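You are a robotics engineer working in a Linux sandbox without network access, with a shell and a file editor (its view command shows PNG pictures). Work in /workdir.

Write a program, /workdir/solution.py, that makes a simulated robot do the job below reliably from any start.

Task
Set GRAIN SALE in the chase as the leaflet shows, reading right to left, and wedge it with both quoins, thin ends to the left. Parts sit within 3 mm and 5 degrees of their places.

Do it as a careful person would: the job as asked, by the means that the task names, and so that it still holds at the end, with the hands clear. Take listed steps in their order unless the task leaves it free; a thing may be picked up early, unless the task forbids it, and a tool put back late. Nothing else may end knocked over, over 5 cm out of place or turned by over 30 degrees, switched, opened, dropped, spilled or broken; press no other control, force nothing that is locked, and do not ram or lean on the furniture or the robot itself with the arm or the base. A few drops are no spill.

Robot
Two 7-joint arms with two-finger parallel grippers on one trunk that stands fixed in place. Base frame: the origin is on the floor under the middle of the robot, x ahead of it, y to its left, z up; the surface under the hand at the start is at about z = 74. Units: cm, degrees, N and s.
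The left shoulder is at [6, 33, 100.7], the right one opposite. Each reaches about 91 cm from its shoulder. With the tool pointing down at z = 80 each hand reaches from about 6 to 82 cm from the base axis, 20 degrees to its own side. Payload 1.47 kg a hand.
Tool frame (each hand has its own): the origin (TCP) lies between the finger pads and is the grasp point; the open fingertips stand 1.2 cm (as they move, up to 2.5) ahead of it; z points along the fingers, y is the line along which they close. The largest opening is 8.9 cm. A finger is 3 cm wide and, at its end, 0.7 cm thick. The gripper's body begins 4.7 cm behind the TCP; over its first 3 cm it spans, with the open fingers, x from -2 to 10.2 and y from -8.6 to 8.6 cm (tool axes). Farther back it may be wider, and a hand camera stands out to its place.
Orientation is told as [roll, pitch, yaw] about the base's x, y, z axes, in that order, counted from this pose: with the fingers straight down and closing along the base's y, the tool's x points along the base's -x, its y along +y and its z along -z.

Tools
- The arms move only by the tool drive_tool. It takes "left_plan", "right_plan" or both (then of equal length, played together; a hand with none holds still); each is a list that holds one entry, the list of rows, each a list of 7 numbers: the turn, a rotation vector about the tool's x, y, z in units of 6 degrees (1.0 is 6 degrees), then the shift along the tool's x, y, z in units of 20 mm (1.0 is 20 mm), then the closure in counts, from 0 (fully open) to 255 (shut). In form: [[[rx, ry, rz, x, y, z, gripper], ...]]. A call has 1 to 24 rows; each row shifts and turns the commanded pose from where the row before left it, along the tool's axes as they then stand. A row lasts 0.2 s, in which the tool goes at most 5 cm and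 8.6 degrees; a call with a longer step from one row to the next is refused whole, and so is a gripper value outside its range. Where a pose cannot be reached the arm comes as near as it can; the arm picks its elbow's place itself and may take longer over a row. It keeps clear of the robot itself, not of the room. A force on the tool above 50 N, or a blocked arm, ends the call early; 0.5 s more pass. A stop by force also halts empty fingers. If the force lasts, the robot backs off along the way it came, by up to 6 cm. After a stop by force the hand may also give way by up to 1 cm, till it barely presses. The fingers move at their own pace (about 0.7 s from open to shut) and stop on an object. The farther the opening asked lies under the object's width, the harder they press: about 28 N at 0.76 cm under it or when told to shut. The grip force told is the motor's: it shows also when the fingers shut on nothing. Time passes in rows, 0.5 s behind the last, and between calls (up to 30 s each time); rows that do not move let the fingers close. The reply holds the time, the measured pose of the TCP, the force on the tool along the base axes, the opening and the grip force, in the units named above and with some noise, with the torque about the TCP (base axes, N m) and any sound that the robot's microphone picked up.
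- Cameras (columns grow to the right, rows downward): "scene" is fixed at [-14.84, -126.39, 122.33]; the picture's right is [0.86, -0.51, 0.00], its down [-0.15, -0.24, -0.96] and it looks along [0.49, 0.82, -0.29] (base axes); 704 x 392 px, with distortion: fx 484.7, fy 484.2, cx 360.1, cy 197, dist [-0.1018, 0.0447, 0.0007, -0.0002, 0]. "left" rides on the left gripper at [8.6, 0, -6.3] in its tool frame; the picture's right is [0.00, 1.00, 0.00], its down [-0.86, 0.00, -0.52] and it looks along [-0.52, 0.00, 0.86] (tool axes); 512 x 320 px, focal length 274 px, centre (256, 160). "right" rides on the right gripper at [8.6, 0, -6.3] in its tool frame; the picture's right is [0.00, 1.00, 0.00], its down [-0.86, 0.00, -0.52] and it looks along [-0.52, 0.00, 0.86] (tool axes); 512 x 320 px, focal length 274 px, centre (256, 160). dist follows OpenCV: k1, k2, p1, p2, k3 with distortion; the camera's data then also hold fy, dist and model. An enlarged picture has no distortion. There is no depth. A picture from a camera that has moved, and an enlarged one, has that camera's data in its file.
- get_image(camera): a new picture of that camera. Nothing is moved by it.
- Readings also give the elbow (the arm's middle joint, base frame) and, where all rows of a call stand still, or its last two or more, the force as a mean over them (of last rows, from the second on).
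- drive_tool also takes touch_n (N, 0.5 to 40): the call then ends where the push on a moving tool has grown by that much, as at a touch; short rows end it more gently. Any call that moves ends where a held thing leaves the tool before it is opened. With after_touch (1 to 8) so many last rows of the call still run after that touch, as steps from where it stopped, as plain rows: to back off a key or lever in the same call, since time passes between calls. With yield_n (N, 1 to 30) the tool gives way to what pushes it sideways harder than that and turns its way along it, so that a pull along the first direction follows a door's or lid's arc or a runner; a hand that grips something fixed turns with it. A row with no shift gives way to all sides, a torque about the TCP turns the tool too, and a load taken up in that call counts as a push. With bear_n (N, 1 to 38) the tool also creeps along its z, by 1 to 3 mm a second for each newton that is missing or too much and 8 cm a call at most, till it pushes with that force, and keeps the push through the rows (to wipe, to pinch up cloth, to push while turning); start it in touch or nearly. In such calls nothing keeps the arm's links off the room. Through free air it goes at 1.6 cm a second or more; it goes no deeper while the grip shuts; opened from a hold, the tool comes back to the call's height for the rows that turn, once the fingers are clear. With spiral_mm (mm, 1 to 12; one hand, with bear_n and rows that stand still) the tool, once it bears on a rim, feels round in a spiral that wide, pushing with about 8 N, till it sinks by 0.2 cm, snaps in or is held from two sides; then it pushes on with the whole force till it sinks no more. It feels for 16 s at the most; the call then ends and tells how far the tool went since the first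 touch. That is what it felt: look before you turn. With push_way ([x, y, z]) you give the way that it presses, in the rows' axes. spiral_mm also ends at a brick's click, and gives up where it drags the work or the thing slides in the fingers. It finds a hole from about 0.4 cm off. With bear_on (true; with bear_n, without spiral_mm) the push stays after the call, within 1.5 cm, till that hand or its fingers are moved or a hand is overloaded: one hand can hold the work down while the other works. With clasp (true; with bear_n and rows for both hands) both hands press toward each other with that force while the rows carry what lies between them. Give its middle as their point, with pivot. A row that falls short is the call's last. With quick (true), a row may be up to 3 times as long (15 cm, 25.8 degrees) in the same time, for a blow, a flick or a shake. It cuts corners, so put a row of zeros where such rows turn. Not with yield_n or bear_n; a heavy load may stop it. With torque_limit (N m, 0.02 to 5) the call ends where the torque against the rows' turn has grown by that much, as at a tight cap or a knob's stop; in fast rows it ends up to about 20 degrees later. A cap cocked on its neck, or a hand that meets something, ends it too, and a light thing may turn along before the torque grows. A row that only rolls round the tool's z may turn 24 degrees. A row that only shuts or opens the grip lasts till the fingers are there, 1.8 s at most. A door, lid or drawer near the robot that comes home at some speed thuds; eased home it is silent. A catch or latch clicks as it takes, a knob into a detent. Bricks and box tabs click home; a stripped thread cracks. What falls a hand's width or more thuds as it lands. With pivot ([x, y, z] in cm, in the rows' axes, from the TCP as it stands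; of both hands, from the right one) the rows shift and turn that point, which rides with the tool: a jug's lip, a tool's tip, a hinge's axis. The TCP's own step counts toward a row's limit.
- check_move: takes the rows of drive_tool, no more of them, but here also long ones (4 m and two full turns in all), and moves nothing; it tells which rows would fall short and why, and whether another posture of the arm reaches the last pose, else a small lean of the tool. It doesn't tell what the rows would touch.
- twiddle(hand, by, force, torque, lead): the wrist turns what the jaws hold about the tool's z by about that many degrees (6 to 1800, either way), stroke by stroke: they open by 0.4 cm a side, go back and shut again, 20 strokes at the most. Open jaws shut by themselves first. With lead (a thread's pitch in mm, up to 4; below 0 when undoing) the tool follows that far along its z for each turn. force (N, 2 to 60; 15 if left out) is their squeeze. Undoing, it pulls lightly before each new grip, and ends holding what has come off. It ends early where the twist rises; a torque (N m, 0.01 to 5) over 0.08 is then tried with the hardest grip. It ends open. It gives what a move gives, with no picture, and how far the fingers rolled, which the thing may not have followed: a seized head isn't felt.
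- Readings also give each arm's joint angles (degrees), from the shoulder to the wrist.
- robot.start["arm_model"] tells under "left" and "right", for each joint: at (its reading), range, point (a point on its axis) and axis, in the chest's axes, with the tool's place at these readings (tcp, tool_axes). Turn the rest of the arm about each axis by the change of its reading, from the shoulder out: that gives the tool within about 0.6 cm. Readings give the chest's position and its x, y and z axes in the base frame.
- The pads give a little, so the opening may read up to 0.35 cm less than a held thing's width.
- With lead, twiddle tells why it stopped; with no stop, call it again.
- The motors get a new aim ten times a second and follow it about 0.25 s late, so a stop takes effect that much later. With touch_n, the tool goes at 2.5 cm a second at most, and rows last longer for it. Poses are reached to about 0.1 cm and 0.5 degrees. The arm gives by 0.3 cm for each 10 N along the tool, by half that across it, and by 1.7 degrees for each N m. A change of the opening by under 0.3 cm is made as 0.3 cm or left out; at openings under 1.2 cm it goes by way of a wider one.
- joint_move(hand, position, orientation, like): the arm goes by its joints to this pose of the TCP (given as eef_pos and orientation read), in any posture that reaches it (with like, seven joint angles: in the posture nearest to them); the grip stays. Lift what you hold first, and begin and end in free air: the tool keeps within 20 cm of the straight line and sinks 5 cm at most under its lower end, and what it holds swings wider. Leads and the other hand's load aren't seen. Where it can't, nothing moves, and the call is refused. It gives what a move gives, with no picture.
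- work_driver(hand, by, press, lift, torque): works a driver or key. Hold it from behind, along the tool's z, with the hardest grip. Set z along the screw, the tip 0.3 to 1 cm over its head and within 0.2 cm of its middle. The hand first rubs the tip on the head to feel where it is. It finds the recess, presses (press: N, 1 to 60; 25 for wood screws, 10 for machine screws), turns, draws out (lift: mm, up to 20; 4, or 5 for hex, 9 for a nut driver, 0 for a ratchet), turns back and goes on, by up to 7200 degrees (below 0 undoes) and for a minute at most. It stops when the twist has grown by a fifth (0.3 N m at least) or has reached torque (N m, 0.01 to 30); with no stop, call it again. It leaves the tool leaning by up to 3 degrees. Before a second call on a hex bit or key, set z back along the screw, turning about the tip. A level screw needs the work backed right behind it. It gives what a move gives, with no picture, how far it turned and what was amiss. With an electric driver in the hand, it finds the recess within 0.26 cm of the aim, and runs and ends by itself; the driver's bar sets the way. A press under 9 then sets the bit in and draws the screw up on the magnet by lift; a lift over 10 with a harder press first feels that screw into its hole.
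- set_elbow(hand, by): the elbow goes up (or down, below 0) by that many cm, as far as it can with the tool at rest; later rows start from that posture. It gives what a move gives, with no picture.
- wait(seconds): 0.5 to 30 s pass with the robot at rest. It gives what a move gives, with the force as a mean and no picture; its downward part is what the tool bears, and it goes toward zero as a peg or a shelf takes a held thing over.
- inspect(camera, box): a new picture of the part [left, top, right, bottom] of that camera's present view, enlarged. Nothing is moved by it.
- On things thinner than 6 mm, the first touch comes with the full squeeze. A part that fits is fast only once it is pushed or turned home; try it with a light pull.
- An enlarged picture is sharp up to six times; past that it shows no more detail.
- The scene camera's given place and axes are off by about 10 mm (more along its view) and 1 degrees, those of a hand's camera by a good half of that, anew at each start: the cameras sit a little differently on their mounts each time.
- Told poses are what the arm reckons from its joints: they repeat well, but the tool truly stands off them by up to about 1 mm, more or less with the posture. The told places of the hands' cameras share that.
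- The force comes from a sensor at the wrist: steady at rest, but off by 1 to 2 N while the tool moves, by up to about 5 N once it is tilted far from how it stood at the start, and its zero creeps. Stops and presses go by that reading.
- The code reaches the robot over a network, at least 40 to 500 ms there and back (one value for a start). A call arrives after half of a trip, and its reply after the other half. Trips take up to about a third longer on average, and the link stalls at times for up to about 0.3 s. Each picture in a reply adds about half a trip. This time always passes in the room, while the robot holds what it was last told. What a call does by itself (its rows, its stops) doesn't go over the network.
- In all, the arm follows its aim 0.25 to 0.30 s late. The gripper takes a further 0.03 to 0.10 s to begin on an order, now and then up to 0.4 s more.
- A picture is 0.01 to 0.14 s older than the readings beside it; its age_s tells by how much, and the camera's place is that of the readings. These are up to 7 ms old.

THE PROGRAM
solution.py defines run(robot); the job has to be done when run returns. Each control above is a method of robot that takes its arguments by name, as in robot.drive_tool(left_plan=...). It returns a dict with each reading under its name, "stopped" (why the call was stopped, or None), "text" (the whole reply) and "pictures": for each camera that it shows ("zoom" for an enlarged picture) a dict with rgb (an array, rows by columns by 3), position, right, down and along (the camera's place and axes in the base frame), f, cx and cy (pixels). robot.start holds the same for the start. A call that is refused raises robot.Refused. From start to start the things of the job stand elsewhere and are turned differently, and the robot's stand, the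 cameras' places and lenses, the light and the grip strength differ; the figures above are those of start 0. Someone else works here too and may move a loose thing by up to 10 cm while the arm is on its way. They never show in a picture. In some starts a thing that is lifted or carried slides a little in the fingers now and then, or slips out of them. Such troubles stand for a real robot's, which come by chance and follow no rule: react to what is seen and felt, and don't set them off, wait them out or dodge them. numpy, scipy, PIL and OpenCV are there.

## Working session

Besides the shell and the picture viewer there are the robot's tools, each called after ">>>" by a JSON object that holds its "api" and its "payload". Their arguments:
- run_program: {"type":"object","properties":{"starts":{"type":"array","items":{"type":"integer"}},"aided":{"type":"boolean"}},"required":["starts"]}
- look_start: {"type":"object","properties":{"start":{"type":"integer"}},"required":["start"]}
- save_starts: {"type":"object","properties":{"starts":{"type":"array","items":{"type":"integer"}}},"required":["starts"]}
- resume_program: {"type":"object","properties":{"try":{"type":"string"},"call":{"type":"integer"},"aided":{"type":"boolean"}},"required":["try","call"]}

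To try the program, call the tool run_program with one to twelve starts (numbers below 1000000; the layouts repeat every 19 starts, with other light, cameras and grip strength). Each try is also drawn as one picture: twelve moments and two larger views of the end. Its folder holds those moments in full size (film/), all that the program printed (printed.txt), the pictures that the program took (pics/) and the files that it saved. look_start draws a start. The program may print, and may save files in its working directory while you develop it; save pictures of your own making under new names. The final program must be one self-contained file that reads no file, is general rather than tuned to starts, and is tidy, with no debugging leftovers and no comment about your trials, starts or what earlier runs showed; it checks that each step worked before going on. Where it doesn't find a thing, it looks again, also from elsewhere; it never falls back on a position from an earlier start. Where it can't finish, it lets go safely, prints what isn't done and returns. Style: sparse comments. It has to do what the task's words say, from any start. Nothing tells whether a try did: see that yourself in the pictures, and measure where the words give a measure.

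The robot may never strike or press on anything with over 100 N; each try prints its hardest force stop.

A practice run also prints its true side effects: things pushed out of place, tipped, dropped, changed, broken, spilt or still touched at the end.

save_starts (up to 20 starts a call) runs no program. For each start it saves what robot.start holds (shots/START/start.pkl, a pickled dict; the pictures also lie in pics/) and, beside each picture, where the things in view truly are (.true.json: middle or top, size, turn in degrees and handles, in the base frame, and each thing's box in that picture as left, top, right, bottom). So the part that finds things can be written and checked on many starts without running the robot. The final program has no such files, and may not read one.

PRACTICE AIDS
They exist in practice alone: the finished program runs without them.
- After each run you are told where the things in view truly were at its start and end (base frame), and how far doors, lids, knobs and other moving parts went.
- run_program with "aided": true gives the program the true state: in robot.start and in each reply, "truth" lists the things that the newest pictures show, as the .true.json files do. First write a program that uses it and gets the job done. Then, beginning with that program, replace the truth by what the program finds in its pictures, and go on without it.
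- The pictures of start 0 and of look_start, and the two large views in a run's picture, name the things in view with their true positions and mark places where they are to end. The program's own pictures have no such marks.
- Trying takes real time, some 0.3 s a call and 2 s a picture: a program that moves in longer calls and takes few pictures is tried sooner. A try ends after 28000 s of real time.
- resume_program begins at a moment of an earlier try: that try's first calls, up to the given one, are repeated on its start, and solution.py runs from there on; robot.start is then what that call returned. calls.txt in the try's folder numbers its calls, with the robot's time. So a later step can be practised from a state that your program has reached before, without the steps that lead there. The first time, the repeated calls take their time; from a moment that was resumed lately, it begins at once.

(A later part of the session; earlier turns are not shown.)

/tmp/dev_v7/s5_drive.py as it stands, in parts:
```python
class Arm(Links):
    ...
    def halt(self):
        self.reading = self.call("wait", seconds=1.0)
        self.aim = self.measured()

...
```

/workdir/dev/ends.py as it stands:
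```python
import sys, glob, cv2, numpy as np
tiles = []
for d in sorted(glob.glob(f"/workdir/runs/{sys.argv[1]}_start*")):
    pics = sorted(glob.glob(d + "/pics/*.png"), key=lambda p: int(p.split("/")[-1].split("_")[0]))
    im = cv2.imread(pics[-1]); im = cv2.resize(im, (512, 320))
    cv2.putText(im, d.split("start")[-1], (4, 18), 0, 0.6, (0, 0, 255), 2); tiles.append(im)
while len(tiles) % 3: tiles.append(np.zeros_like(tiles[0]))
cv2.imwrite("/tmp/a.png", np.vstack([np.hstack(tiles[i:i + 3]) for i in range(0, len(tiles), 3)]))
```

>>> {"api": "run_program", "payload": {"starts": [310,311,312,313,314,315,316,317,318]}}

```text
start 310: the program ran to its end; ended at 1052 s after 594 calls; force stops 0; side effects: none; picture: runs/032_start310/film.png
truly, at the start (base frame, cm): steel chase middle [63.7, -2.0, 75.0], turned -90.0 degrees; long furniture stick middle [50.9, -44.1, 74.8], turned 169.0 degrees; short furniture stick middle [48.2, 25.7, 74.8], turned -64.0 degrees; brass rule middle [49.6, -32.0, 75.2], turned 73.0 degrees; wooden g letter middle [43.5, 17.9, 75.2], turned -68.0 degrees; wooden r letter middle [70.2, 31.0, 75.2], turned 9.0 degrees; wooden a letter middle [51.5, 41.2, 75.2], turned -156.0 degrees; wooden i letter middle [45.0, 9.6, 75.2], turned -147.0 degrees; wooden n letter middle [69.6, 40.1, 75.2], turned 158.0 degrees; blank quad middle [44.0, -8.4, 74.8], turned 4.0 degrees; wooden s letter middle [54.4, 18.0, 75.2], turned -169.0 degrees; wooden a letter middle [77.7, 47.8, 75.2], turned 17.0 degrees; wooden l letter middle [61.1, 22.0, 75.2], turned -61.0 degrees; wooden e letter middle [66.3, 13.1, 75.2], turned 62.0 degrees; blank quad middle [48.2, 2.2, 74.8], turned 46.0 degrees; tapered foot stick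 middle [50.7, -13.9, 74.8], turned -86.0 degrees
truly, at the end (base frame, cm): steel chase middle [63.7, -2.0, 75.0], turned -90.0 degrees; long furniture stick middle [71.1, -2.0, 75.5], turned 90.0 degrees; short furniture stick middle [64.9, 5.9, 75.5], turned -90.0 degrees; brass rule middle [64.8, -2.9, 75.9], turned 90.0 degrees; wooden g letter middle [67.7, -8.9, 75.9], turned -90.0 degrees; wooden r letter middle [67.7, -5.6, 75.9], turned -90.0 degrees; wooden a letter middle [67.7, -2.2, 75.9], turned -90.0 degrees; wooden i letter middle [67.7, 0.4, 75.9], turned -90.0 degrees; wooden n letter middle [67.7, 3.1, 75.9], turned -90.0 degrees; blank quad middle [61.9, -9.7, 75.5], turned 90.0 degrees; wooden s letter middle [61.9, -7.3, 75.9], turned -90.0 degrees; wooden a letter middle [61.9, -4.0, 75.9], turned -90.0 degrees; wooden l letter middle [61.9, -0.9, 75.9], turned -90.0 degrees; wooden e letter middle [61.9, 1.9, 75.9], turned -90.0 degrees; blank quad middle [61.9, 4.1, 75.5], turned 90.0 degrees; tapered foot stick middle [58.2, -2.0, 75.5], turned -90.0 degrees
All parts are in their places.

start 311: the program ran to its end; ended at 969 s after 577 calls; force stops 0; side effects: none; picture: runs/032_start311/film.png
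truly, at the start (base frame, cm): steel chase middle [55.0, -1.6, 75.0], turned 0.0 degrees; long furniture stick middle [66.9, -41.4, 74.8], turned -26.0 degrees; short furniture stick middle [62.9, 24.8, 74.8], turned -7.0 degrees; brass rule middle [60.4, -24.9, 75.2], turned -93.0 degrees; wooden g letter middle [74.2, 40.6, 75.2], turned 165.0 degrees; wooden r letter middle [56.2, 43.3, 75.2], turned -123.0 degrees; wooden a letter middle [47.3, 29.0, 75.2], turned 70.0 degrees; wooden i letter middle [65.6, 12.0, 75.2], turned 129.0 degrees; wooden n letter middle [75.9, 29.0, 75.2], turned 179.0 degrees; blank quad middle [41.0, -9.1, 74.8], turned -161.0 degrees; wooden s letter middle [39.9, 16.6, 75.2], turned -146.0 degrees; wooden a letter middle [39.5, 33.2, 75.2], turned 129.0 degrees; wooden l letter middle [55.2, 13.9, 75.2], turned -149.0 degrees; wooden e letter middle [50.5, -19.5, 75.2], turned 100.0 degrees; blank quad middle [69.3, -31.3, 74.8], turned 80.0 degrees; tapered foot stick middle [41.4, -28.1, 74.8], turned 67.0 degrees
truly, at the end (base frame, cm): steel chase middle [55.0, -1.6, 75.0], turned 0.0 degrees; long furniture stick middle [55.0, 5.7, 75.5], turned 0.0 degrees; short furniture stick middle [47.1, -0.6, 75.5], turned 0.0 degrees; brass rule middle [55.8, -0.6, 75.9], turned 0.0 degrees; wooden g letter middle [62.0, 2.3, 75.9], turned 0.0 degrees; wooden r letter middle [58.6, 2.3, 75.9], turned 0.0 degrees; wooden a letter middle [55.2, 2.3, 75.9], turned 0.0 degrees; wooden i letter middle [52.6, 2.3, 75.9], turned 0.0 degrees; wooden n letter middle [49.9, 2.3, 75.9], turned 0.0 degrees; blank quad middle [48.8, -3.5, 75.5], turned 180.0 degrees; wooden s letter middle [60.2, -3.5, 75.9], turned 0.0 degrees; wooden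 a letter middle [56.9, -3.5, 75.9], turned 0.0 degrees; wooden l letter middle [53.8, -3.5, 75.9], turned 0.0 degrees; wooden e letter middle [51.1, -3.5, 75.9], turned 0.0 degrees; blank quad middle [62.7, -3.5, 75.5], turned 180.0 degrees; tapered foot stick middle [55.0, -7.2, 75.5], turned 0.0 degrees
All parts are in their places.

start 312: the program ran to its end; ended at 1271 s after 644 calls; force stops 0; side effects: none; picture: runs/032_start312/film.png
truly, at the start (base frame, cm): steel chase middle [48.1, -8.3, 75.0], turned -89.0 degrees; long furniture stick middle [47.5, -53.4, 74.8], turned -151.0 degrees; brass rule middle [57.5, -34.8, 75.2], turned 174.0 degrees; wooden g letter middle [41.7, 19.4, 75.2], turned 82.0 degrees; wooden r letter middle [72.3, 15.9, 75.2], turned 64.0 degrees; wooden a letter middle [41.1, 8.7, 75.2], turned 133.0 degrees; wooden i letter middle [27.9, 13.5, 75.2], turned -153.0 degrees; wooden n letter middle [51.2, 24.0, 75.2], turned -67.0 degrees; blank quad middle [29.8, -19.7, 74.8], turned -78.0 degrees; wooden s letter middle [49.2, 7.4, 75.2], turned -39.0 degrees; wooden a letter middle [51.4, 37.1, 75.2], turned 1.0 degrees; wooden l letter middle [63.4, 14.4, 75.2], turned -119.0 degrees; wooden e letter middle [64.7, 30.7, 75.2], turned 82.0 degrees; blank quad middle [30.5, -4.5, 74.8], turned -128.0 degrees; tapered foot stick middle [37.9, -36.6, 74.8], turned 80.0 degrees; red quoin middle [54.7, -23.0, 75.0], turned 15.0 degrees
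truly, at the end (base frame, cm): steel chase middle [48.1, -8.3, 75.0], turned -89.0 degrees; long furniture stick middle [55.5, -8.1, 75.5], turned -89.0 degrees; short furniture stick middle [49.1, -0.3, 75.5], turned -89.0 degrees; brass rule middle [49.2, -9.1, 75.9], turned -89.0 degrees; wooden g letter middle [52.2, -15.1, 75.9], turned -89.0 degrees; wooden r letter middle [52.2, -11.8, 75.9], turned -89.0 degrees; wooden a letter middle [46.3, -10.2, 75.9], turned -89.0 degrees; wooden i letter middle [52.1, -5.8, 75.9], turned -89.0 degrees; wooden n letter middle [52.0, -3.1, 75.9], turned -89.0 degrees; blank quad middle [46.5, -16.0, 75.5], turned -89.0 degrees; wooden s letter middle [46.4, -13.5, 75.9], turned -89.0 degrees; wooden a letter middle [52.1, -8.4, 75.9], turned -89.0 degrees; wooden l letter middle [46.3, -7.1, 75.9], turned -89.0 degrees; wooden e letter middle [46.2, -4.4, 75.9], turned -89.0 degrees; blank quad middle [46.2, -2.1, 75.5], turned -89.0 degrees; tapered foot stick middle [42.6, -8.3, 75.5], turned -89.0 degrees
All parts are in their places.

start 313: the program ran to its end; ended at 1080 s after 607 calls; force stops 0; side effects: none; picture: runs/032_start313/film.png
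truly, at the start (base frame, cm): steel chase middle [59.5, 1.1, 75.0], turned -78.0 degrees; long furniture stick middle [80.7, -28.1, 74.8], turned -145.0 degrees; short furniture stick middle [76.7, 31.3, 74.8], turned -104.0 degrees; brass rule middle [65.8, -23.4, 75.2], turned -92.0 degrees; wooden g letter middle [69.7, 40.2, 75.2], turned -71.0 degrees; wooden r letter middle [59.0, 53.2, 75.2], turned -67.0 degrees; wooden a letter middle [37.6, 0.1, 75.2], turned 1.0 degrees; wooden i letter middle [84.3, 39.1, 75.2], turned -116.0 degrees; wooden n letter middle [64.9, 20.9, 75.2], turned -126.0 degrees; blank quad middle [41.3, -28.1, 74.8], turned 108.0 degrees; wooden s letter middle [42.1, 24.6, 75.2], turned 56.0 degrees; wooden a letter middle [41.5, 11.9, 75.2], turned -144.0 degrees; wooden l letter middle [46.1, 35.6, 75.2], turned 152.0 degrees; wooden e letter middle [56.4, 23.2, 75.2], turned 35.0 degrees; blank quad middle [63.6, -43.4, 74.8], turned 70.0 degrees; tapered foot stick middle [54.0, -17.5, 74.8], turned -26.0 degrees
truly, at the end (base frame, cm): steel chase middle [59.5, 1.1, 75.0], turned -78.0 degrees; long furniture stick middle [66.6, 2.6, 75.5], turned -78.0 degrees; short furniture stick middle [59.0, 9.1, 75.5], turned -78.0 degrees; brass rule middle [60.7, 0.5, 75.9], turned -78.0 degrees; wooden g letter middle [64.8, -4.9, 75.9], turned -78.0 degrees; wooden r letter middle [64.1, -1.6, 75.9], turned -78.0 degrees; wooden a letter middle [58.1, -1.2, 75.9], turned -78.0 degrees; wooden i letter middle [62.9, 4.3, 75.9], turned -78.0 degrees; wooden n letter middle [62.3, 6.9, 75.9], turned -78.0 degrees; blank quad middle [59.2, -6.8, 75.5], turned -78.0 degrees; wooden s letter middle [58.7, -4.4, 75.9], turned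 -78.0 degrees; wooden a letter middle [63.4, 1.7, 75.9], turned -78.0 degrees; wooden l letter middle [57.4, 1.9, 75.9], turned -78.0 degrees; wooden e letter middle [56.9, 4.5, 75.9], turned -78.0 degrees; blank quad middle [56.4, 6.8, 75.5], turned 102.0 degrees; tapered foot stick middle [54.0, 0.0, 75.5], turned -78.0 degrees
All parts are in their places.

start 314: the program ran to its end; ended at 1143 s after 569 calls; force stops 0; side effects: none; picture: runs/032_start314/film.png
truly, at the start (base frame, cm): steel chase middle [53.7, 8.0, 75.0], turned -90.0 degrees; long furniture stick middle [74.7, -24.7, 74.8], turned 55.0 degrees; short furniture stick middle [55.7, 60.8, 74.8], turned -144.0 degrees; brass rule middle [55.8, -13.1, 75.2], turned -97.0 degrees; wooden g letter middle [36.4, 43.1, 75.2], turned -139.0 degrees; wooden r letter middle [51.9, 44.5, 75.2], turned 86.0 degrees; wooden a letter middle [47.1, 23.9, 75.2], turned -84.0 degrees; wooden i letter middle [38.0, 50.9, 75.2], turned -127.0 degrees; wooden n letter middle [44.1, 38.2, 75.2], turned 61.0 degrees; blank quad middle [44.9, -42.3, 74.8], turned 161.0 degrees; wooden s letter middle [59.6, 26.5, 75.2], turned -61.0 degrees; wooden a letter middle [59.8, 48.1, 75.2], turned 96.0 degrees; wooden l letter middle [56.7, 37.5, 75.2], turned -119.0 degrees; wooden e letter middle [36.3, 1.7, 75.2], turned -76.0 degrees; blank quad middle [39.9, 15.9, 74.8], turned -112.0 degrees; tapered foot stick middle [41.0, -19.9, 74.8], turned 61.0 degrees
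truly, at the end (base frame, cm): steel chase middle [53.7, 8.0, 75.0], turned -90.0 degrees; long furniture stick middle [61.0, 8.0, 75.5], turned 90.0 degrees; short furniture stick middle [54.8, 15.9, 75.5], turned 90.0 degrees; brass rule middle [54.8, 7.2, 75.9], turned -90.0 degrees; wooden g letter middle [57.7, 1.1, 75.9], turned -90.0 degrees; wooden r letter middle [57.7, 4.4, 75.9], turned -90.0 degrees; wooden a letter middle [57.7, 7.8, 75.9], turned -90.0 degrees; wooden i letter middle [57.7, 10.4, 75.9], turned 90.0 degrees; wooden n letter middle [57.7, 13.1, 75.9], turned -90.0 degrees; blank quad middle [51.9, 14.2, 75.5], turned -90.0 degrees; wooden s letter middle [51.9, 2.7, 75.9], turned -90.0 degrees; wooden a letter middle [51.9, 6.0, 75.9], turned -90.0 degrees; wooden l letter middle [51.9, 9.2, 75.9], turned -90.0 degrees; wooden e letter middle [51.9, 11.9, 75.9], turned -90.0 degrees; blank quad middle [51.9, 0.2, 75.5], turned -90.0 degrees; tapered foot stick middle [48.2, 8.1, 75.5], turned -90.0 degrees
All parts are in their places.

start 315: the program ran to its end; ended at 1329 s after 649 calls; force stops 0; side effects: none; picture: runs/032_start315/film.png
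truly, at the start (base frame, cm): steel chase middle [63.6, 10.9, 75.0], turned -180.0 degrees; long furniture stick middle [75.4, -29.5, 74.8], turned 82.0 degrees; short furniture stick middle [59.0, 40.8, 74.8], turned -24.0 degrees; brass rule middle [65.9, -11.9, 75.2], turned 95.0 degrees; wooden g letter middle [49.8, 51.5, 75.2], turned -127.0 degrees; wooden r letter middle [47.4, 19.3, 75.2], turned -76.0 degrees; wooden a letter middle [49.6, 25.8, 75.2], turned -70.0 degrees; wooden i letter middle [46.3, 32.4, 75.2], turned 46.0 degrees; wooden n letter middle [45.9, 2.2, 75.2], turned 7.0 degrees; blank quad middle [60.7, -25.9, 74.8], turned 132.0 degrees; wooden s letter middle [51.6, 39.8, 75.2], turned 113.0 degrees; wooden a letter middle [59.3, 30.9, 75.2], turned -87.0 degrees; wooden l letter middle [77.2, 44.6, 75.2], turned -71.0 degrees; wooden e letter middle [66.6, 28.2, 75.2], turned -23.0 degrees; blank quad middle [47.7, -26.7, 74.8], turned -174.0 degrees; tapered foot stick middle [54.3, -15.1, 74.8], turned 7.0 degrees
truly, at the end (base frame, cm): steel chase middle [63.6, 10.9, 75.0], turned -180.0 degrees; long furniture stick middle [63.7, 3.6, 75.5], turned -180.0 degrees; short furniture stick middle [71.5, 9.8, 75.5], turned 0.0 degrees; brass rule middle [62.8, 9.8, 75.9], turned -180.0 degrees; wooden g letter middle [56.7, 6.9, 75.9], turned -180.0 degrees; wooden r letter middle [60.0, 6.9, 75.9], turned -180.0 degrees; wooden a letter middle [61.6, 12.7, 75.9], turned -180.0 degrees; wooden i letter middle [66.0, 6.9, 75.9], turned 0.0 degrees; wooden n letter middle [68.7, 6.9, 75.9], turned -180.0 degrees; blank quad middle [55.9, 12.7, 75.5], turned -180.0 degrees; wooden s letter middle [58.3, 12.7, 75.9], turned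 -180.0 degrees; wooden a letter middle [63.4, 6.9, 75.9], turned -180.0 degrees; wooden l letter middle [64.7, 12.7, 75.9], turned -180.0 degrees; wooden e letter middle [67.4, 12.7, 75.9], turned -180.0 degrees; blank quad middle [69.7, 12.8, 75.5], turned -180.0 degrees; tapered foot stick middle [63.6, 16.4, 75.5], turned -180.0 degrees
All parts are in their places.

start 316: the program ran to its end; ended at 1188 s after 754 calls; force stops 0; side effects: none; picture: runs/032_start316/film.png
truly, at the start (base frame, cm): steel chase middle [61.5, -8.5, 75.0], turned -91.0 degrees; long furniture stick middle [73.8, -40.5, 74.8], turned -45.0 degrees; short furniture stick middle [73.0, 36.5, 74.8], turned -156.0 degrees; brass rule middle [63.1, -28.9, 75.2], turned 80.0 degrees; wooden g letter middle [57.7, 33.3, 75.2], turned 62.0 degrees; wooden r letter middle [75.3, 24.5, 75.2], turned -45.0 degrees; wooden a letter middle [50.0, 10.0, 75.2], turned 56.0 degrees; wooden i letter middle [45.5, 44.9, 75.2], turned 48.0 degrees; wooden n letter middle [65.7, 24.6, 75.2], turned 177.0 degrees; blank quad middle [45.7, -16.0, 74.8], turned -115.0 degrees; wooden s letter middle [54.4, -25.5, 75.2], turned 17.0 degrees; wooden a letter middle [59.6, 11.5, 75.2], turned -172.0 degrees; wooden l letter middle [41.8, 19.9, 75.2], turned -159.0 degrees; wooden e letter middle [43.5, 30.1, 75.2], turned 29.0 degrees; blank quad middle [45.4, -28.0, 74.8], turned 142.0 degrees; tapered foot stick middle [42.7, -41.0, 74.8], turned -76.0 degrees
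truly, at the end (base frame, cm): steel chase middle [61.5, -8.5, 75.0], turned -91.0 degrees; long furniture stick middle [68.9, -8.6, 75.5], turned -91.0 degrees; short furniture stick middle [62.7, -0.6, 75.5], turned 89.0 degrees; brass rule middle [62.6, -9.4, 75.9], turned 89.0 degrees; wooden g letter middle [65.5, -15.4, 75.9], turned -91.0 degrees; wooden r letter middle [65.5, -12.1, 75.9], turned -91.0 degrees; wooden a letter middle [59.7, -10.5, 75.9], turned -91.0 degrees; wooden i letter middle [65.6, -6.1, 75.9], turned -91.0 degrees; wooden n letter middle [65.6, -3.4, 75.9], turned -91.0 degrees; blank quad middle [59.8, -2.4, 75.5], turned -91.0 degrees; wooden s letter middle [59.7, -13.8, 75.9], turned -91.0 degrees; wooden a letter middle [65.5, -8.7, 75.9], turned -91.0 degrees; wooden l letter middle [59.7, -7.4, 75.9], turned -91.0 degrees; wooden e letter middle [59.8, -4.7, 75.9], turned -91.0 degrees; blank quad middle [59.7, -16.2, 75.5], turned 89.0 degrees; tapered foot stick middle [56.0, -8.4, 75.5], turned -90.0 degrees
All parts are in their places.

start 317: the program ran to its end; ended at 986 s after 558 calls; force stops 0; side effects: none; picture: runs/032_start317/film.png
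truly, at the start (base frame, cm): steel chase middle [57.1, 1.1, 75.0], turned -169.0 degrees; long furniture stick middle [53.6, -28.5, 74.8], turned 173.0 degrees; short furniture stick middle [54.2, 54.7, 74.8], turned 155.0 degrees; brass rule middle [40.4, -22.0, 75.2], turned -80.0 degrees; wooden g letter middle [64.1, 40.7, 75.2], turned 142.0 degrees; wooden r letter middle [61.7, 49.5, 75.2], turned -23.0 degrees; wooden a letter middle [53.6, 29.1, 75.2], turned -157.0 degrees; wooden i letter middle [52.2, 38.0, 75.2], turned -32.0 degrees; wooden n letter middle [64.4, 22.6, 75.2], turned -122.0 degrees; blank quad middle [73.9, -30.4, 74.8], turned 146.0 degrees; wooden s letter middle [39.4, 25.6, 75.2], turned 8.0 degrees; wooden a letter middle [73.0, 47.7, 75.2], turned -132.0 degrees; wooden l letter middle [49.1, 21.3, 75.2], turned -170.0 degrees; wooden e letter middle [41.6, 49.6, 75.2], turned 26.0 degrees; blank quad middle [69.3, -17.2, 74.8], turned -120.0 degrees; tapered foot stick middle [39.4, -1.7, 74.8], turned -73.0 degrees
truly, at the end (base frame, cm): steel chase middle [57.1, 1.1, 75.0], turned -169.0 degrees; long furniture stick middle [58.5, -6.1, 75.5], turned -169.0 degrees; short furniture stick middle [65.0, 1.6, 75.5], turned -169.0 degrees; brass rule middle [56.5, -0.1, 75.9], turned 11.0 degrees; wooden g letter middle [51.1, -4.1, 75.9], turned -169.0 degrees; wooden r letter middle [54.4, -3.5, 75.9], turned -169.0 degrees; wooden a letter middle [54.8, 2.5, 75.9], turned -169.0 degrees; wooden i letter middle [60.3, -2.3, 75.9], turned 11.0 degrees; wooden n letter middle [62.9, -1.8, 75.9], turned -169.0 degrees; blank quad middle [62.7, 4.1, 75.5], turned -169.0 degrees; wooden s letter middle [51.5, 1.9, 75.9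], turned -169.0 degrees; wooden a letter middle [57.7, -2.8, 75.9], turned -169.0 degrees; wooden l letter middle [57.8, 3.1, 75.9], turned -169.0 degrees; wooden e letter middle [60.5, 3.7, 75.9], turned -169.0 degrees; blank quad middle [49.2, 1.4, 75.5], turned 11.0 degrees; tapered foot stick middle [56.0, 6.5, 75.5], turned -169.0 degrees
All parts are in their places.

start 318: the program ran to its end; ended at 1061 s after 564 calls; force stops 0; side effects: none; picture: runs/032_start318/film.png
truly, at the start (base frame, cm): steel chase middle [48.8, 2.0, 75.0], turned -90.0 degrees; long furniture stick middle [61.1, -16.2, 74.8], turned 91.0 degrees; short furniture stick middle [48.8, 40.0, 74.8], turned 26.0 degrees; brass rule middle [53.6, -19.3, 75.2], turned -120.0 degrees; wooden g letter middle [54.3, 20.6, 75.2], turned 159.0 degrees; wooden r letter middle [33.3, 40.0, 75.2], turned 53.0 degrees; wooden a letter middle [33.5, -7.4, 75.2], turned 176.0 degrees; wooden i letter middle [30.7, 9.6, 75.2], turned 126.0 degrees; wooden n letter middle [41.5, 45.3, 75.2], turned -12.0 degrees; blank quad middle [35.9, 3.3, 74.8], turned 0.0 degrees; wooden s letter middle [60.2, 44.8, 75.2], turned 86.0 degrees; wooden a letter middle [35.5, 33.6, 75.2], turned 96.0 degrees; wooden l letter middle [30.9, 20.3, 75.2], turned -29.0 degrees; wooden e letter middle [49.6, 28.5, 75.2], turned 122.0 degrees; blank quad middle [30.6, 0.5, 74.8], turned 85.0 degrees; tapered foot stick middle [37.7, -24.7, 74.8], turned -44.0 degrees
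truly, at the end (base frame, cm): steel chase middle [48.8, 2.0, 75.0], turned -90.0 degrees; long furniture stick middle [56.1, 2.0, 75.5], turned 90.0 degrees; short furniture stick middle [49.9, 9.9, 75.5], turned -90.0 degrees; brass rule middle [49.9, 1.2, 75.9], turned -90.0 degrees; wooden g letter middle [52.8, -5.0, 75.9], turned -90.0 degrees; wooden r letter middle [52.8, -1.6, 75.9], turned -90.0 degrees; wooden a letter middle [52.8, 1.8, 75.9], turned -90.0 degrees; wooden i letter middle [52.8, 4.4, 75.9], turned 90.0 degrees; wooden n letter middle [52.8, 7.1, 75.9], turned -90.0 degrees; blank quad middle [47.0, 8.2, 75.5], turned 90.0 degrees; wooden s letter middle [47.0, -3.2, 75.9], turned -90.0 degrees; wooden a letter middle [47.0, 0.1, 75.9], turned -90.0 degrees; wooden l letter middle [47.0, 3.2, 75.9], turned -90.0 degrees; wooden e letter middle [47.0, 5.9, 75.9], turned -90.0 degrees; blank quad middle [47.0, -5.7, 75.5], turned 90.0 degrees; tapered foot stick middle [43.3, 2.0, 75.5], turned -90.0 degrees
All parts are in their places.
```

```bash
cd /workdir; cat > /tmp/t032.txt <<'EOF'
310;63.7 -2.0 -90;ls 71.1 -2.0 90;ss 64.9 5.9 -90;ru 64.8 -2.9 90;G 67.7 -8.9 -90;R 67.7 -5.6 -90;A 67.7 -2.2 -90;I 67.7 0.4 -90;N 67.7 3.1 -90;q 61.9 -9.7 90;S 61.9 -7.3 -90;A 61.9 -4.0 -90;L 61.9 -0.9 -90;E 61.9 1.9 -90;q 61.9 4.1 90;fs 58.2 -2.0 -90
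311;55.0 -1.6 0;ls 55.0 5.7 0;ss 47.1 -0.6 0;ru 55.8 -0.6 0;G 62.0 2.3 0;R 58.6 2.3 0;A 55.2 2.3 0;I 52.6 2.3 0;N 49.9 2.3 0;q 48.8 -3.5 180;S 60.2 -3.5 0;A 56.9 -3.5 0;L 53.8 -3.5 0;E 51.1 -3.5 0;q 62.7 -3.5 180;fs 55.0 -7.2 0
312;48.1 -8.3 -89;ls 55.5 -8.1 -89;ss 49.1 -0.3 -89;ru 49.2 -9.1 -89;G 52.2 -15.1 -89;R 52.2 -11.8 -89;A 46.3 -10.2 -89;I 52.1 -5.8 -89;N 52.0 -3.1 -89;q 46.5 -16.0 -89;S 46.4 -13.5 -89;A 52.1 -8.4 -89;L 46.3 -7.1 -89;E 46.2 -4.4 -89;q 46.2 -2.1 -89;fs 42.6 -8.3 -89
313;59.5 1.1 -78;ls 66.6 2.6 -78;ss 59.0 9.1 -78;ru 60.7 0.5 -78;G 64.8 -4.9 -78;R 64.1 -1.6 -78;A 58.1 -1.2 -78;I 62.9 4.3 -78;N 62.3 6.9 -78;q 59.2 -6.8 -78;S 58.7 -4.4 -78;A 63.4 1.7 -78;L 57.4 1.9 -78;E 56.9 4.5 -78;q 56.4 6.8 102;fs 54.0 0.0 -78
314;53.7 8.0 -90;ls 61.0 8.0 90;ss 54.8 15.9 90;ru 54.8 7.2 -90;G 57.7 1.1 -90;R 57.7 4.4 -90;A 57.7 7.8 -90;I 57.7 10.4 90;N 57.7 13.1 -90;q 51.9 14.2 -90;S 51.9 2.7 -90;A 51.9 6.0 -90;L 51.9 9.2 -90;E 51.9 11.9 -90;q 51.9 0.2 -90;fs 48.2 8.1 -90
315;63.6 10.9 -180;ls 63.7 3.6 -180;ss 71.5 9.8 0;ru 62.8 9.8 -180;G 56.7 6.9 -180;R 60.0 6.9 -180;A 61.6 12.7 -180;I 66.0 6.9 0;N 68.7 6.9 -180;q 55.9 12.7 -180;S 58.3 12.7 -180;A 63.4 6.9 -180;L 64.7 12.7 -180;E 67.4 12.7 -180;q 69.7 12.8 -180;fs 63.6 16.4 -180
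316;61.5 -8.5 -91;ls 68.9 -8.6 -91;ss 62.7 -0.6 89;ru 62.6 -9.4 89;G 65.5 -15.4 -91;R 65.5 -12.1 -91;A 59.7 -10.5 -91;I 65.6 -6.1 -91;N 65.6 -3.4 -91;q 59.8 -2.4 -91;S 59.7 -13.8 -91;A 65.5 -8.7 -91;L 59.7 -7.4 -91;E 59.8 -4.7 -91;q 59.7 -16.2 89;fs 56.0 -8.4 -90
317;57.1 1.1 -169;ls 58.5 -6.1 -169;ss 65.0 1.6 -169;ru 56.5 -0.1 11;G 51.1 -4.1 -169;R 54.4 -3.5 -169;A 54.8 2.5 -169;I 60.3 -2.3 11;N 62.9 -1.8 -169;q 62.7 4.1 -169;S 51.5 1.9 -169;A 57.7 -2.8 -169;L 57.8 3.1 -169;E 60.5 3.7 -169;q 49.2 1.4 11;fs 56.0 6.5 -169
318;48.8 2.0 -90;ls 56.1 2.0 90;ss 49.9 9.9 -90;ru 49.9 1.2 -90;G 52.8 -5.0 -90;R 52.8 -1.6 -90;A 52.8 1.8 -90;I 52.8 4.4 90;N 52.8 7.1 -90;q 47.0 8.2 90;S 47.0 -3.2 -90;A 47.0 0.1 -90;L 47.0 3.2 -90;E 47.0 5.9 -90;q 47.0 -5.7 90;fs 43.3 2.0 -90
EOF
python3 -B dev/tol.py 032 /tmp/t032.txt; python3 dev/ends.py 032; md5sum solution.py runs/03[12]_*/solution.py | cut -c1-32 | sort | uniq -c
for d in runs/03[12]_*; do echo -n "$(basename $d) zooms=$(ls $d/pics | grep -c 'zoom.png') waits=$(grep -c wait $d/calls.txt) pics=$(ls $d/pics/*.png | wc -l); "; done
```

```text
310 truth: 15 parts, worst 0.9 mm (E), 0 deg | pic: E 0.5mm/0.1(0.9) foot 0.8mm/0.2(0.9) red 0.6mm/0.1(0.9) green 0.9mm/-0.1(0.9)
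311 truth: 15 parts, worst 1.8 mm (S), 0 deg | pic: E 0.5mm/-0.0(0.9) foot 0.5mm/0.0(1.0) red 1.6mm/-0.1(1.0) green 1.4mm/-0.1(0.9)
312 truth: 15 parts, worst 1.8 mm (S), 0 deg | pic: E 0.4mm/0.1(0.9) foot 0.3mm/0.0(1.0) red 1.1mm/-0.1(1.0) green 1.2mm/0.1(0.9)
313 truth: 15 parts, worst 1.9 mm (S), 0 deg | pic: E 0.5mm/0.1(0.9) foot 0.5mm/0.1(0.9) red 1.1mm/0.0(0.9) green 1.3mm/-0.1(0.9)
314 truth: 15 parts, worst 1.1 mm (L), 0 deg | pic: E 0.6mm/0.1(0.9) foot 1.2mm/0.0(0.9) red 1.3mm/-0.1(0.9) green 1.1mm/-0.4(1.0)
315 truth: 15 parts, worst 1.1 mm (long stick), 0 deg | pic: E 1.3mm/0.1(1.0) foot 0.9mm/0.1(1.0) red 0.7mm/0.1(0.9) green 1.2mm/0.1(1.0)
316 truth: 15 parts, worst 1.7 mm (G), 1 deg | pic: E 0.4mm/0.3(0.9) foot 0.4mm/0.1(0.9) red 0.5mm/0.0(0.9) green 1.2mm/0.4(0.8)
317 truth: 15 parts, worst 1.4 mm (short stick), 0 deg | pic: E 0.6mm/-0.0(0.9) foot 0.2mm/-0.1(0.9) red 0.8mm/-0.0(0.9) green 1.5mm/-0.5(0.9)
318 truth: 15 parts, worst 1.5 mm (S), 0 deg | pic: E 0.8mm/0.1(0.9) foot 0.5mm/-0.1(0.9) red 1.2mm/-0.1(0.9) green 1.0mm/-0.3(1.0)
     20 12babe790adece512cd7be6e87262294
031_start300 zooms=8 waits=119 pics=130; 031_start301 zooms=3 waits=93 pics=99; 031_start302 zooms=9 waits=111 pics=121; 031_start303 zooms=4 waits=91 pics=98; 031_start304 zooms=9 waits=120 pics=126; 031_start305 zooms=3 waits=98 pics=102; 031_start306 zooms=5 waits=98 pics=104; 031_start307 zooms=3 waits=99 pics=103; 031_start308 zooms=8 waits=107 pics=114; 031_start309 zooms=8 waits=98 pics=107; 032_start310 zooms=3 waits=95 pics=99; 032_start311 zooms=3 waits=93 pics=99; 032_start312 zooms=3 waits=102 pics=106; 032_start313 zooms=3 waits=92 pics=98; 032_start314 zooms=3 waits=89 pics=95; 032_start315 zooms=5 waits=98 pics=106; 032_start316 zooms=8 waits=121 pics=128; 032_start317 zooms=3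 waits=87 pics=93; 032_start318 zooms=3 waits=87 pics=93; 
```

View /tmp/a.png

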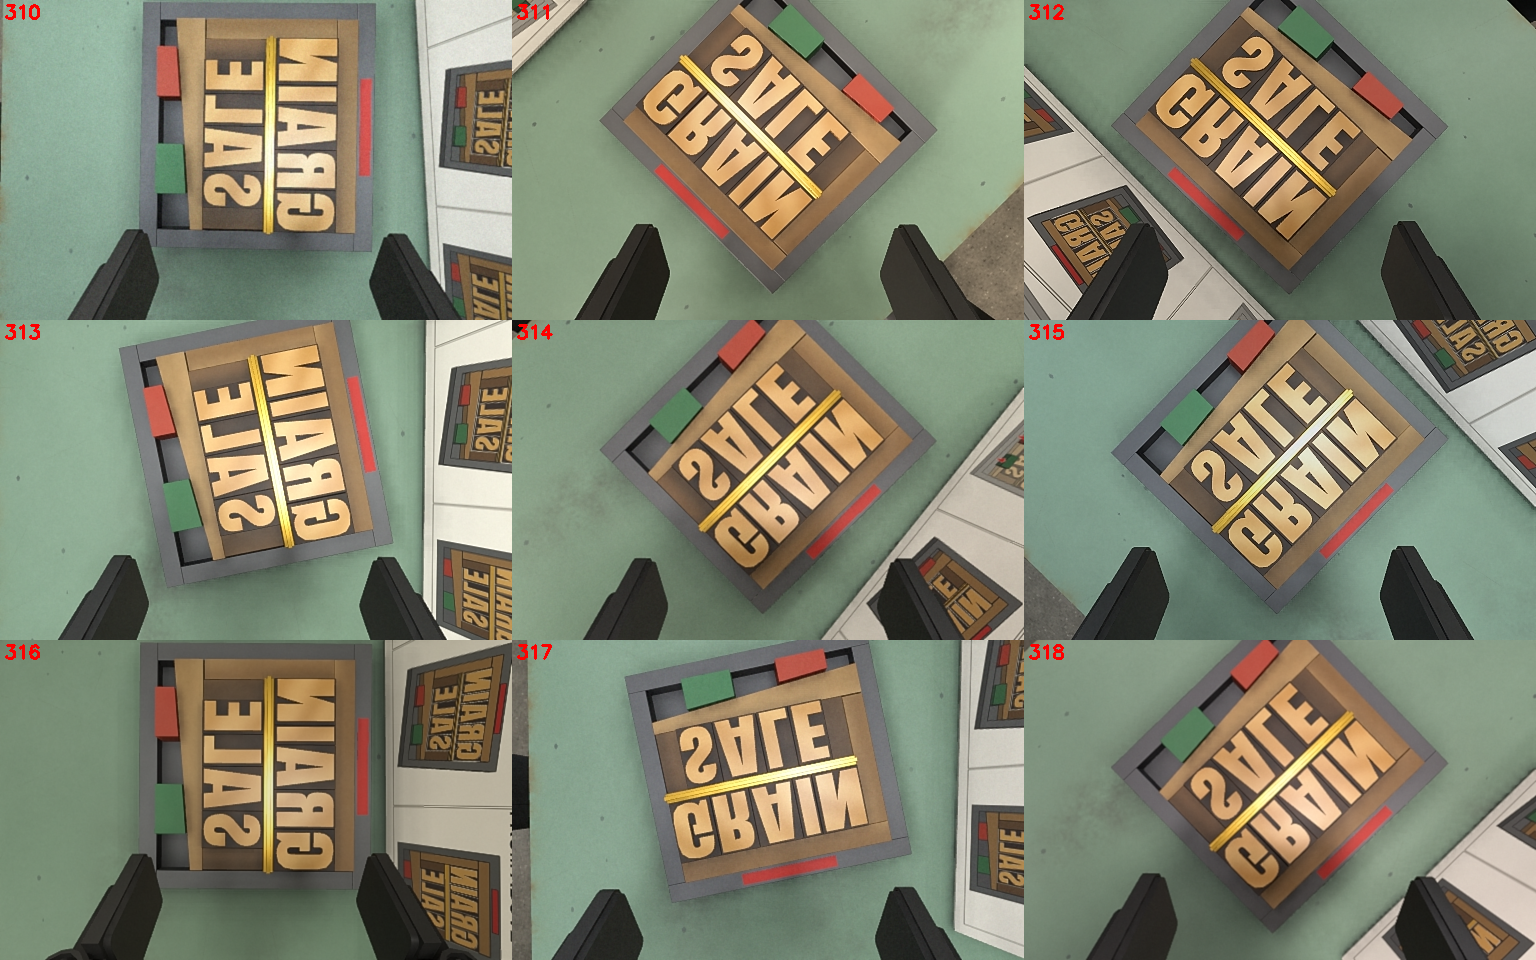

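```bash
cd /workdir; cat > dev/hunts.py <<'EOF'
import glob, cv2, numpy as np
num = lambda p: int(p.split("/")[-1].split("_")[0])
rows = []
for d in sorted(glob.glob("/workdir/runs/03[12]_start*")):
    pics = sorted(glob.glob(d + "/pics/*.png"), key=num)
    z = [i for i, p in enumerate(pics) if "zoom" in p]
    groups = []
    for i in z:
        if groups and i - groups[-1][-1] <= 2: groups[-1].append(i)
        else: groups.append([i])
    print(d[-3:], [(num(pics[g[0]]), len(g)) for g in groups])
    for g in groups:
        if len(g) >= 3:
            t = []
            for i in (g[0] - 4, g[0] - 3, g[0] - 2, g[0]):
                im = cv2.resize(cv2.imread(pics[i]), (384, 240))
                cv2.putText(im, d[-3:] + " " + pics[i].split("/")[-1][:-4], (4, 18), 0, 0.55, (0, 0, 255), 2); t.append(im)
            rows.append(np.hstack(t))
cv2.imwrite("/tmp/a.png", np.vstack(rows))
t = []
for s in (306, 308):
    pics = sorted(glob.glob(f"/workdir/runs/031_start{s}/pics/*.png"), key=num)
    t.append(np.hstack([cv2.resize(cv2.imread(p), (768, 480), interpolation=cv2.INTER_CUBIC) for p in pics[-2:]]))
cv2.imwrite("/tmp/b.png", np.vstack(t))
EOF
python3 dev/hunts.py
```

```text
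300 [(193, 1), (310, 5), (678, 1), (712, 1)]
301 [(166, 1), (574, 1), (606, 1)]
302 [(197, 1), (631, 1), (664, 1), (684, 6)]
303 [(160, 1), (180, 1), (605, 1), (637, 1)]
304 [(223, 1), (640, 1), (671, 1), (690, 5), (721, 1)]
305 [(147, 1), (651, 1), (683, 1)]
306 [(167, 1), (613, 1), (628, 1), (660, 1), (675, 1)]
307 [(166, 1), (626, 1), (658, 1)]
308 [(145, 1), (470, 5), (654, 1), (686, 1)]
309 [(143, 1), (229, 5), (597, 1), (629, 1)]
310 [(143, 1), (585, 1), (617, 1)]
311 [(164, 1), (567, 1), (600, 1)]
312 [(170, 1), (639, 1), (672, 1)]
313 [(163, 1), (600, 1), (632, 1)]
314 [(146, 1), (563, 1), (594, 1)]
315 [(147, 1), (613, 1), (628, 1), (664, 1), (679, 1)]
316 [(168, 1), (333, 5), (748, 1), (781, 1)]
317 [(143, 1), (549, 1), (580, 1)]
318 [(148, 1), (556, 1), (588, 1)]
```

View /tmp/a.png

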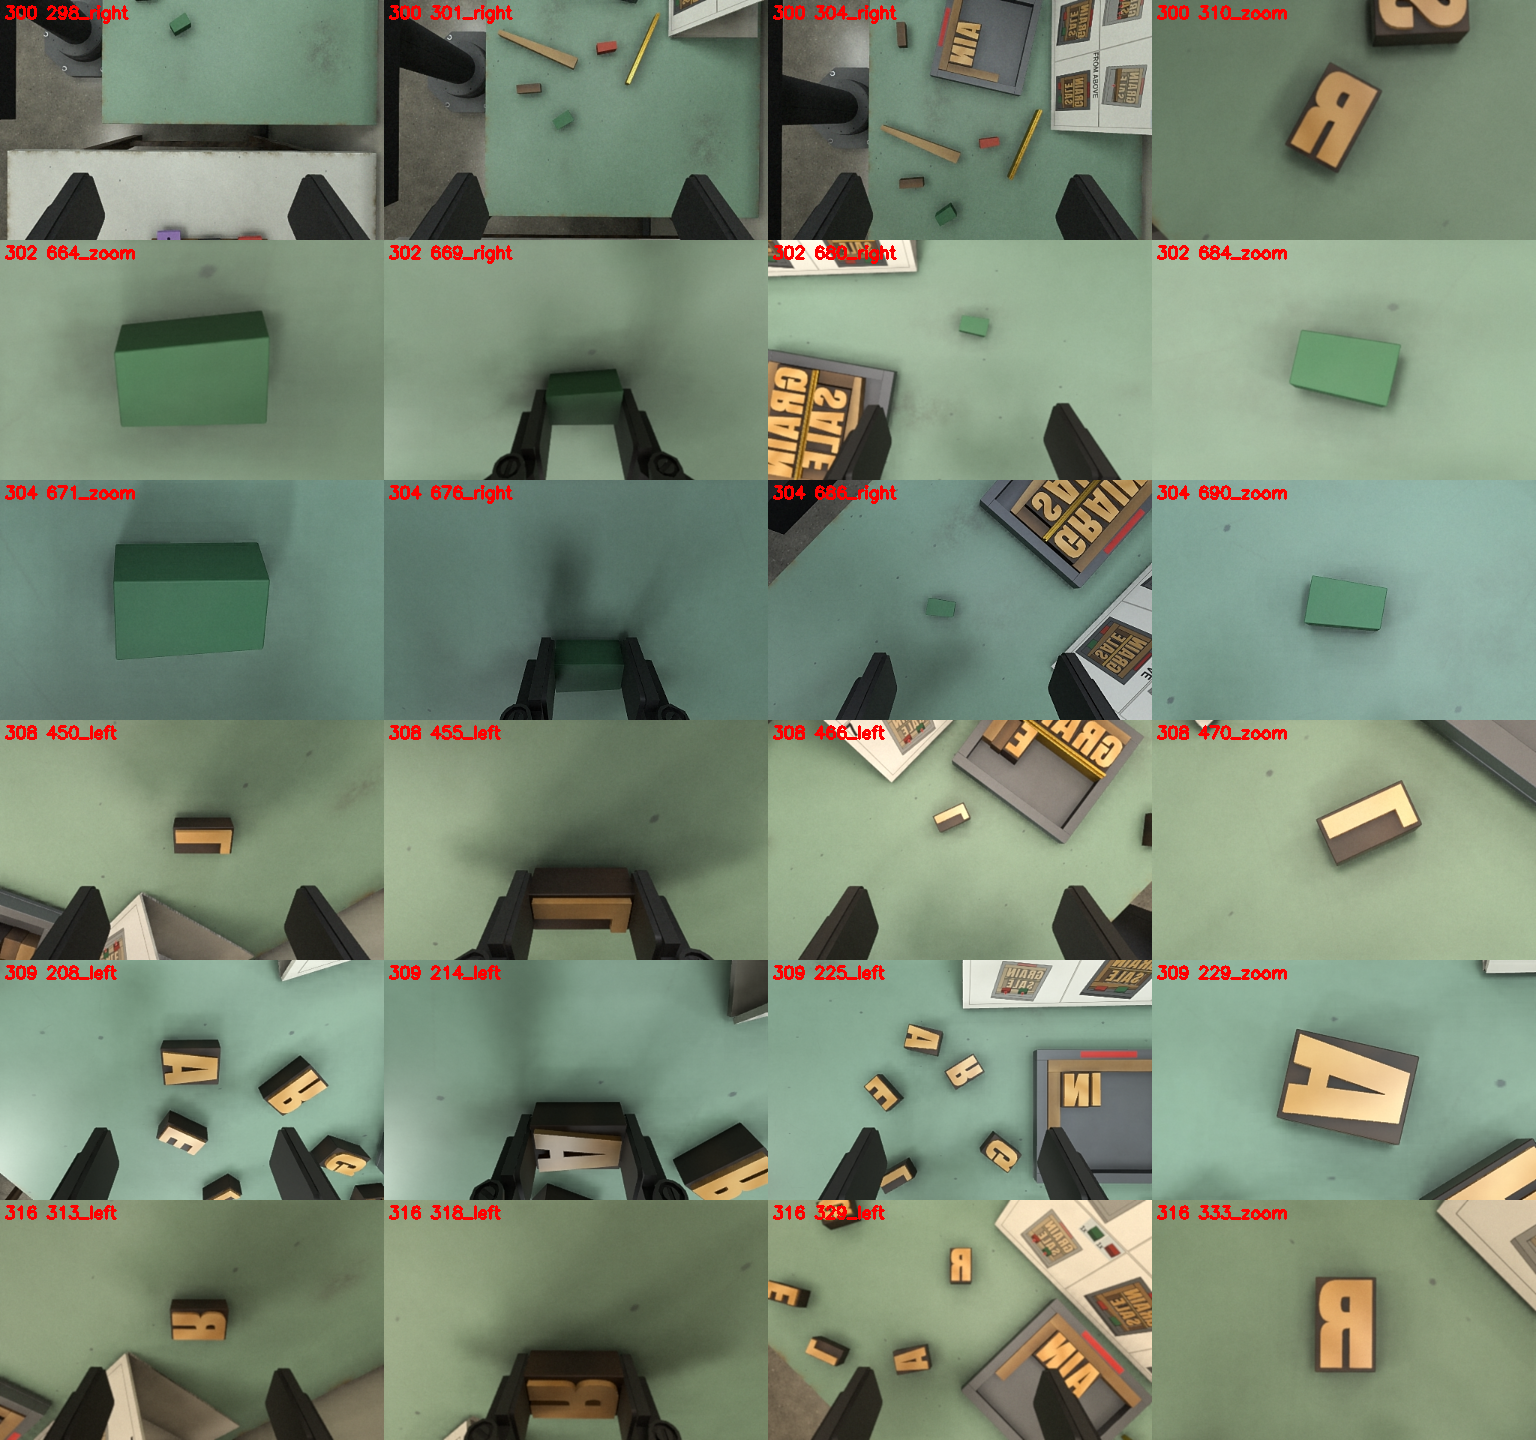

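View /tmp/b.png

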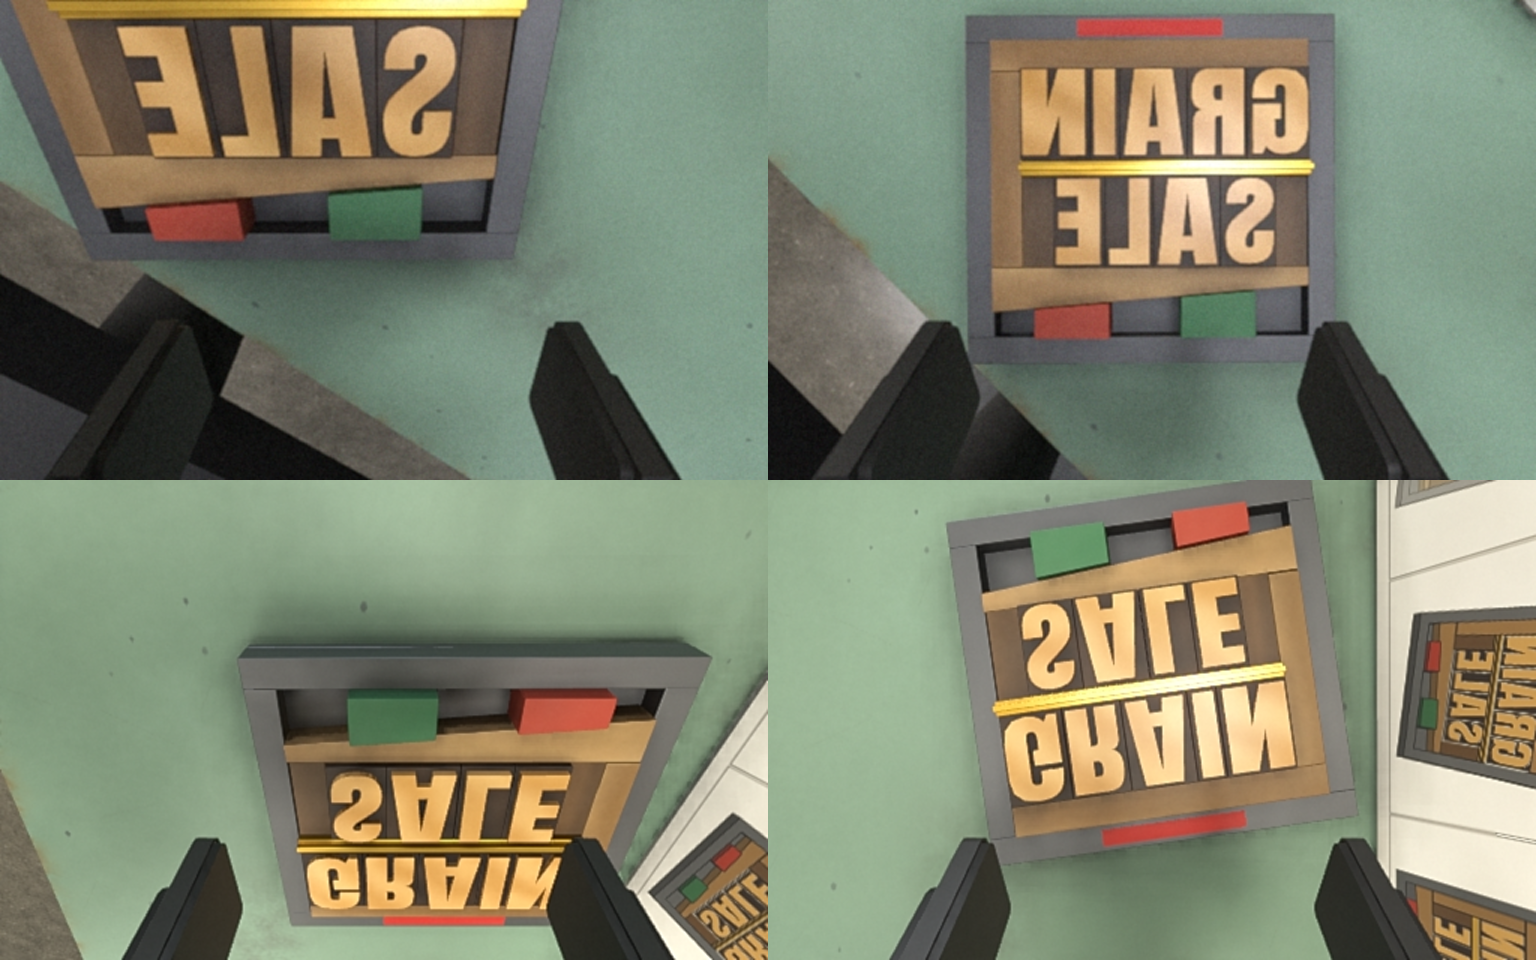

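```bash
cd /workdir; python3 - <<'EOF'
import glob, cv2, numpy as np, re
num = lambda p: int(p.split("/")[-1].split("_")[0])
rows = []
for s, lo, hi in ((300, 240, 290), (303, 155, 192)):
    pics = [p for p in sorted(glob.glob(f"runs/031_start{s}/pics/*.png"), key=num) if lo <= num(p) <= hi][-8:]
    t = []
    for p in pics:
        im = cv2.resize(cv2.imread(p), (384, 240)); cv2.putText(im, f"{s} " + p.split("/")[-1][:-4], (4, 18), 0, 0.55, (0, 0, 255), 2); t.append(im)
    t += [np.zeros_like(t[0])] * (8 - len(t)); rows += [np.hstack(t[:4]), np.hstack(t[4:])]
cv2.imwrite("/tmp/a.png", np.vstack(rows))
# recoveries: waits that are not followed by a picture come from halt()
for d in sorted(glob.glob("runs/03[12]_start*")):
    calls = [l.split() for l in open(d + "/calls.txt") if l[0].isdigit()]
    halts = [c[0] for c, n in zip(calls, calls[1:]) if c[-1] == "wait" and n[-1] != "get_image"]
    npics = len([p for p in glob.glob(d + "/pics/*.png") if "zoom" not in p]); nwait = sum(c[-1] == "wait" for c in calls)
    print(d[-3:], "waits minus pictures", nwait - npics, end=" | ")
EOF
```

```text
300 waits minus pictures -3 | 301 waits minus pictures -3 | 302 waits minus pictures -1 | 303 waits minus pictures -3 | 304 waits minus pictures 3 | 305 waits minus pictures -1 | 306 waits minus pictures -1 | 307 waits minus pictures -1 | 308 waits minus pictures 1 | 309 waits minus pictures -1 | 310 waits minus pictures -1 | 311 waits minus pictures -3 | 312 waits minus pictures -1 | 313 waits minus pictures -3 | 314 waits minus pictures -3 | 315 waits minus pictures -3 | 316 waits minus pictures 1 | 317 waits minus pictures -3 | 318 waits minus pictures -3 | 
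```

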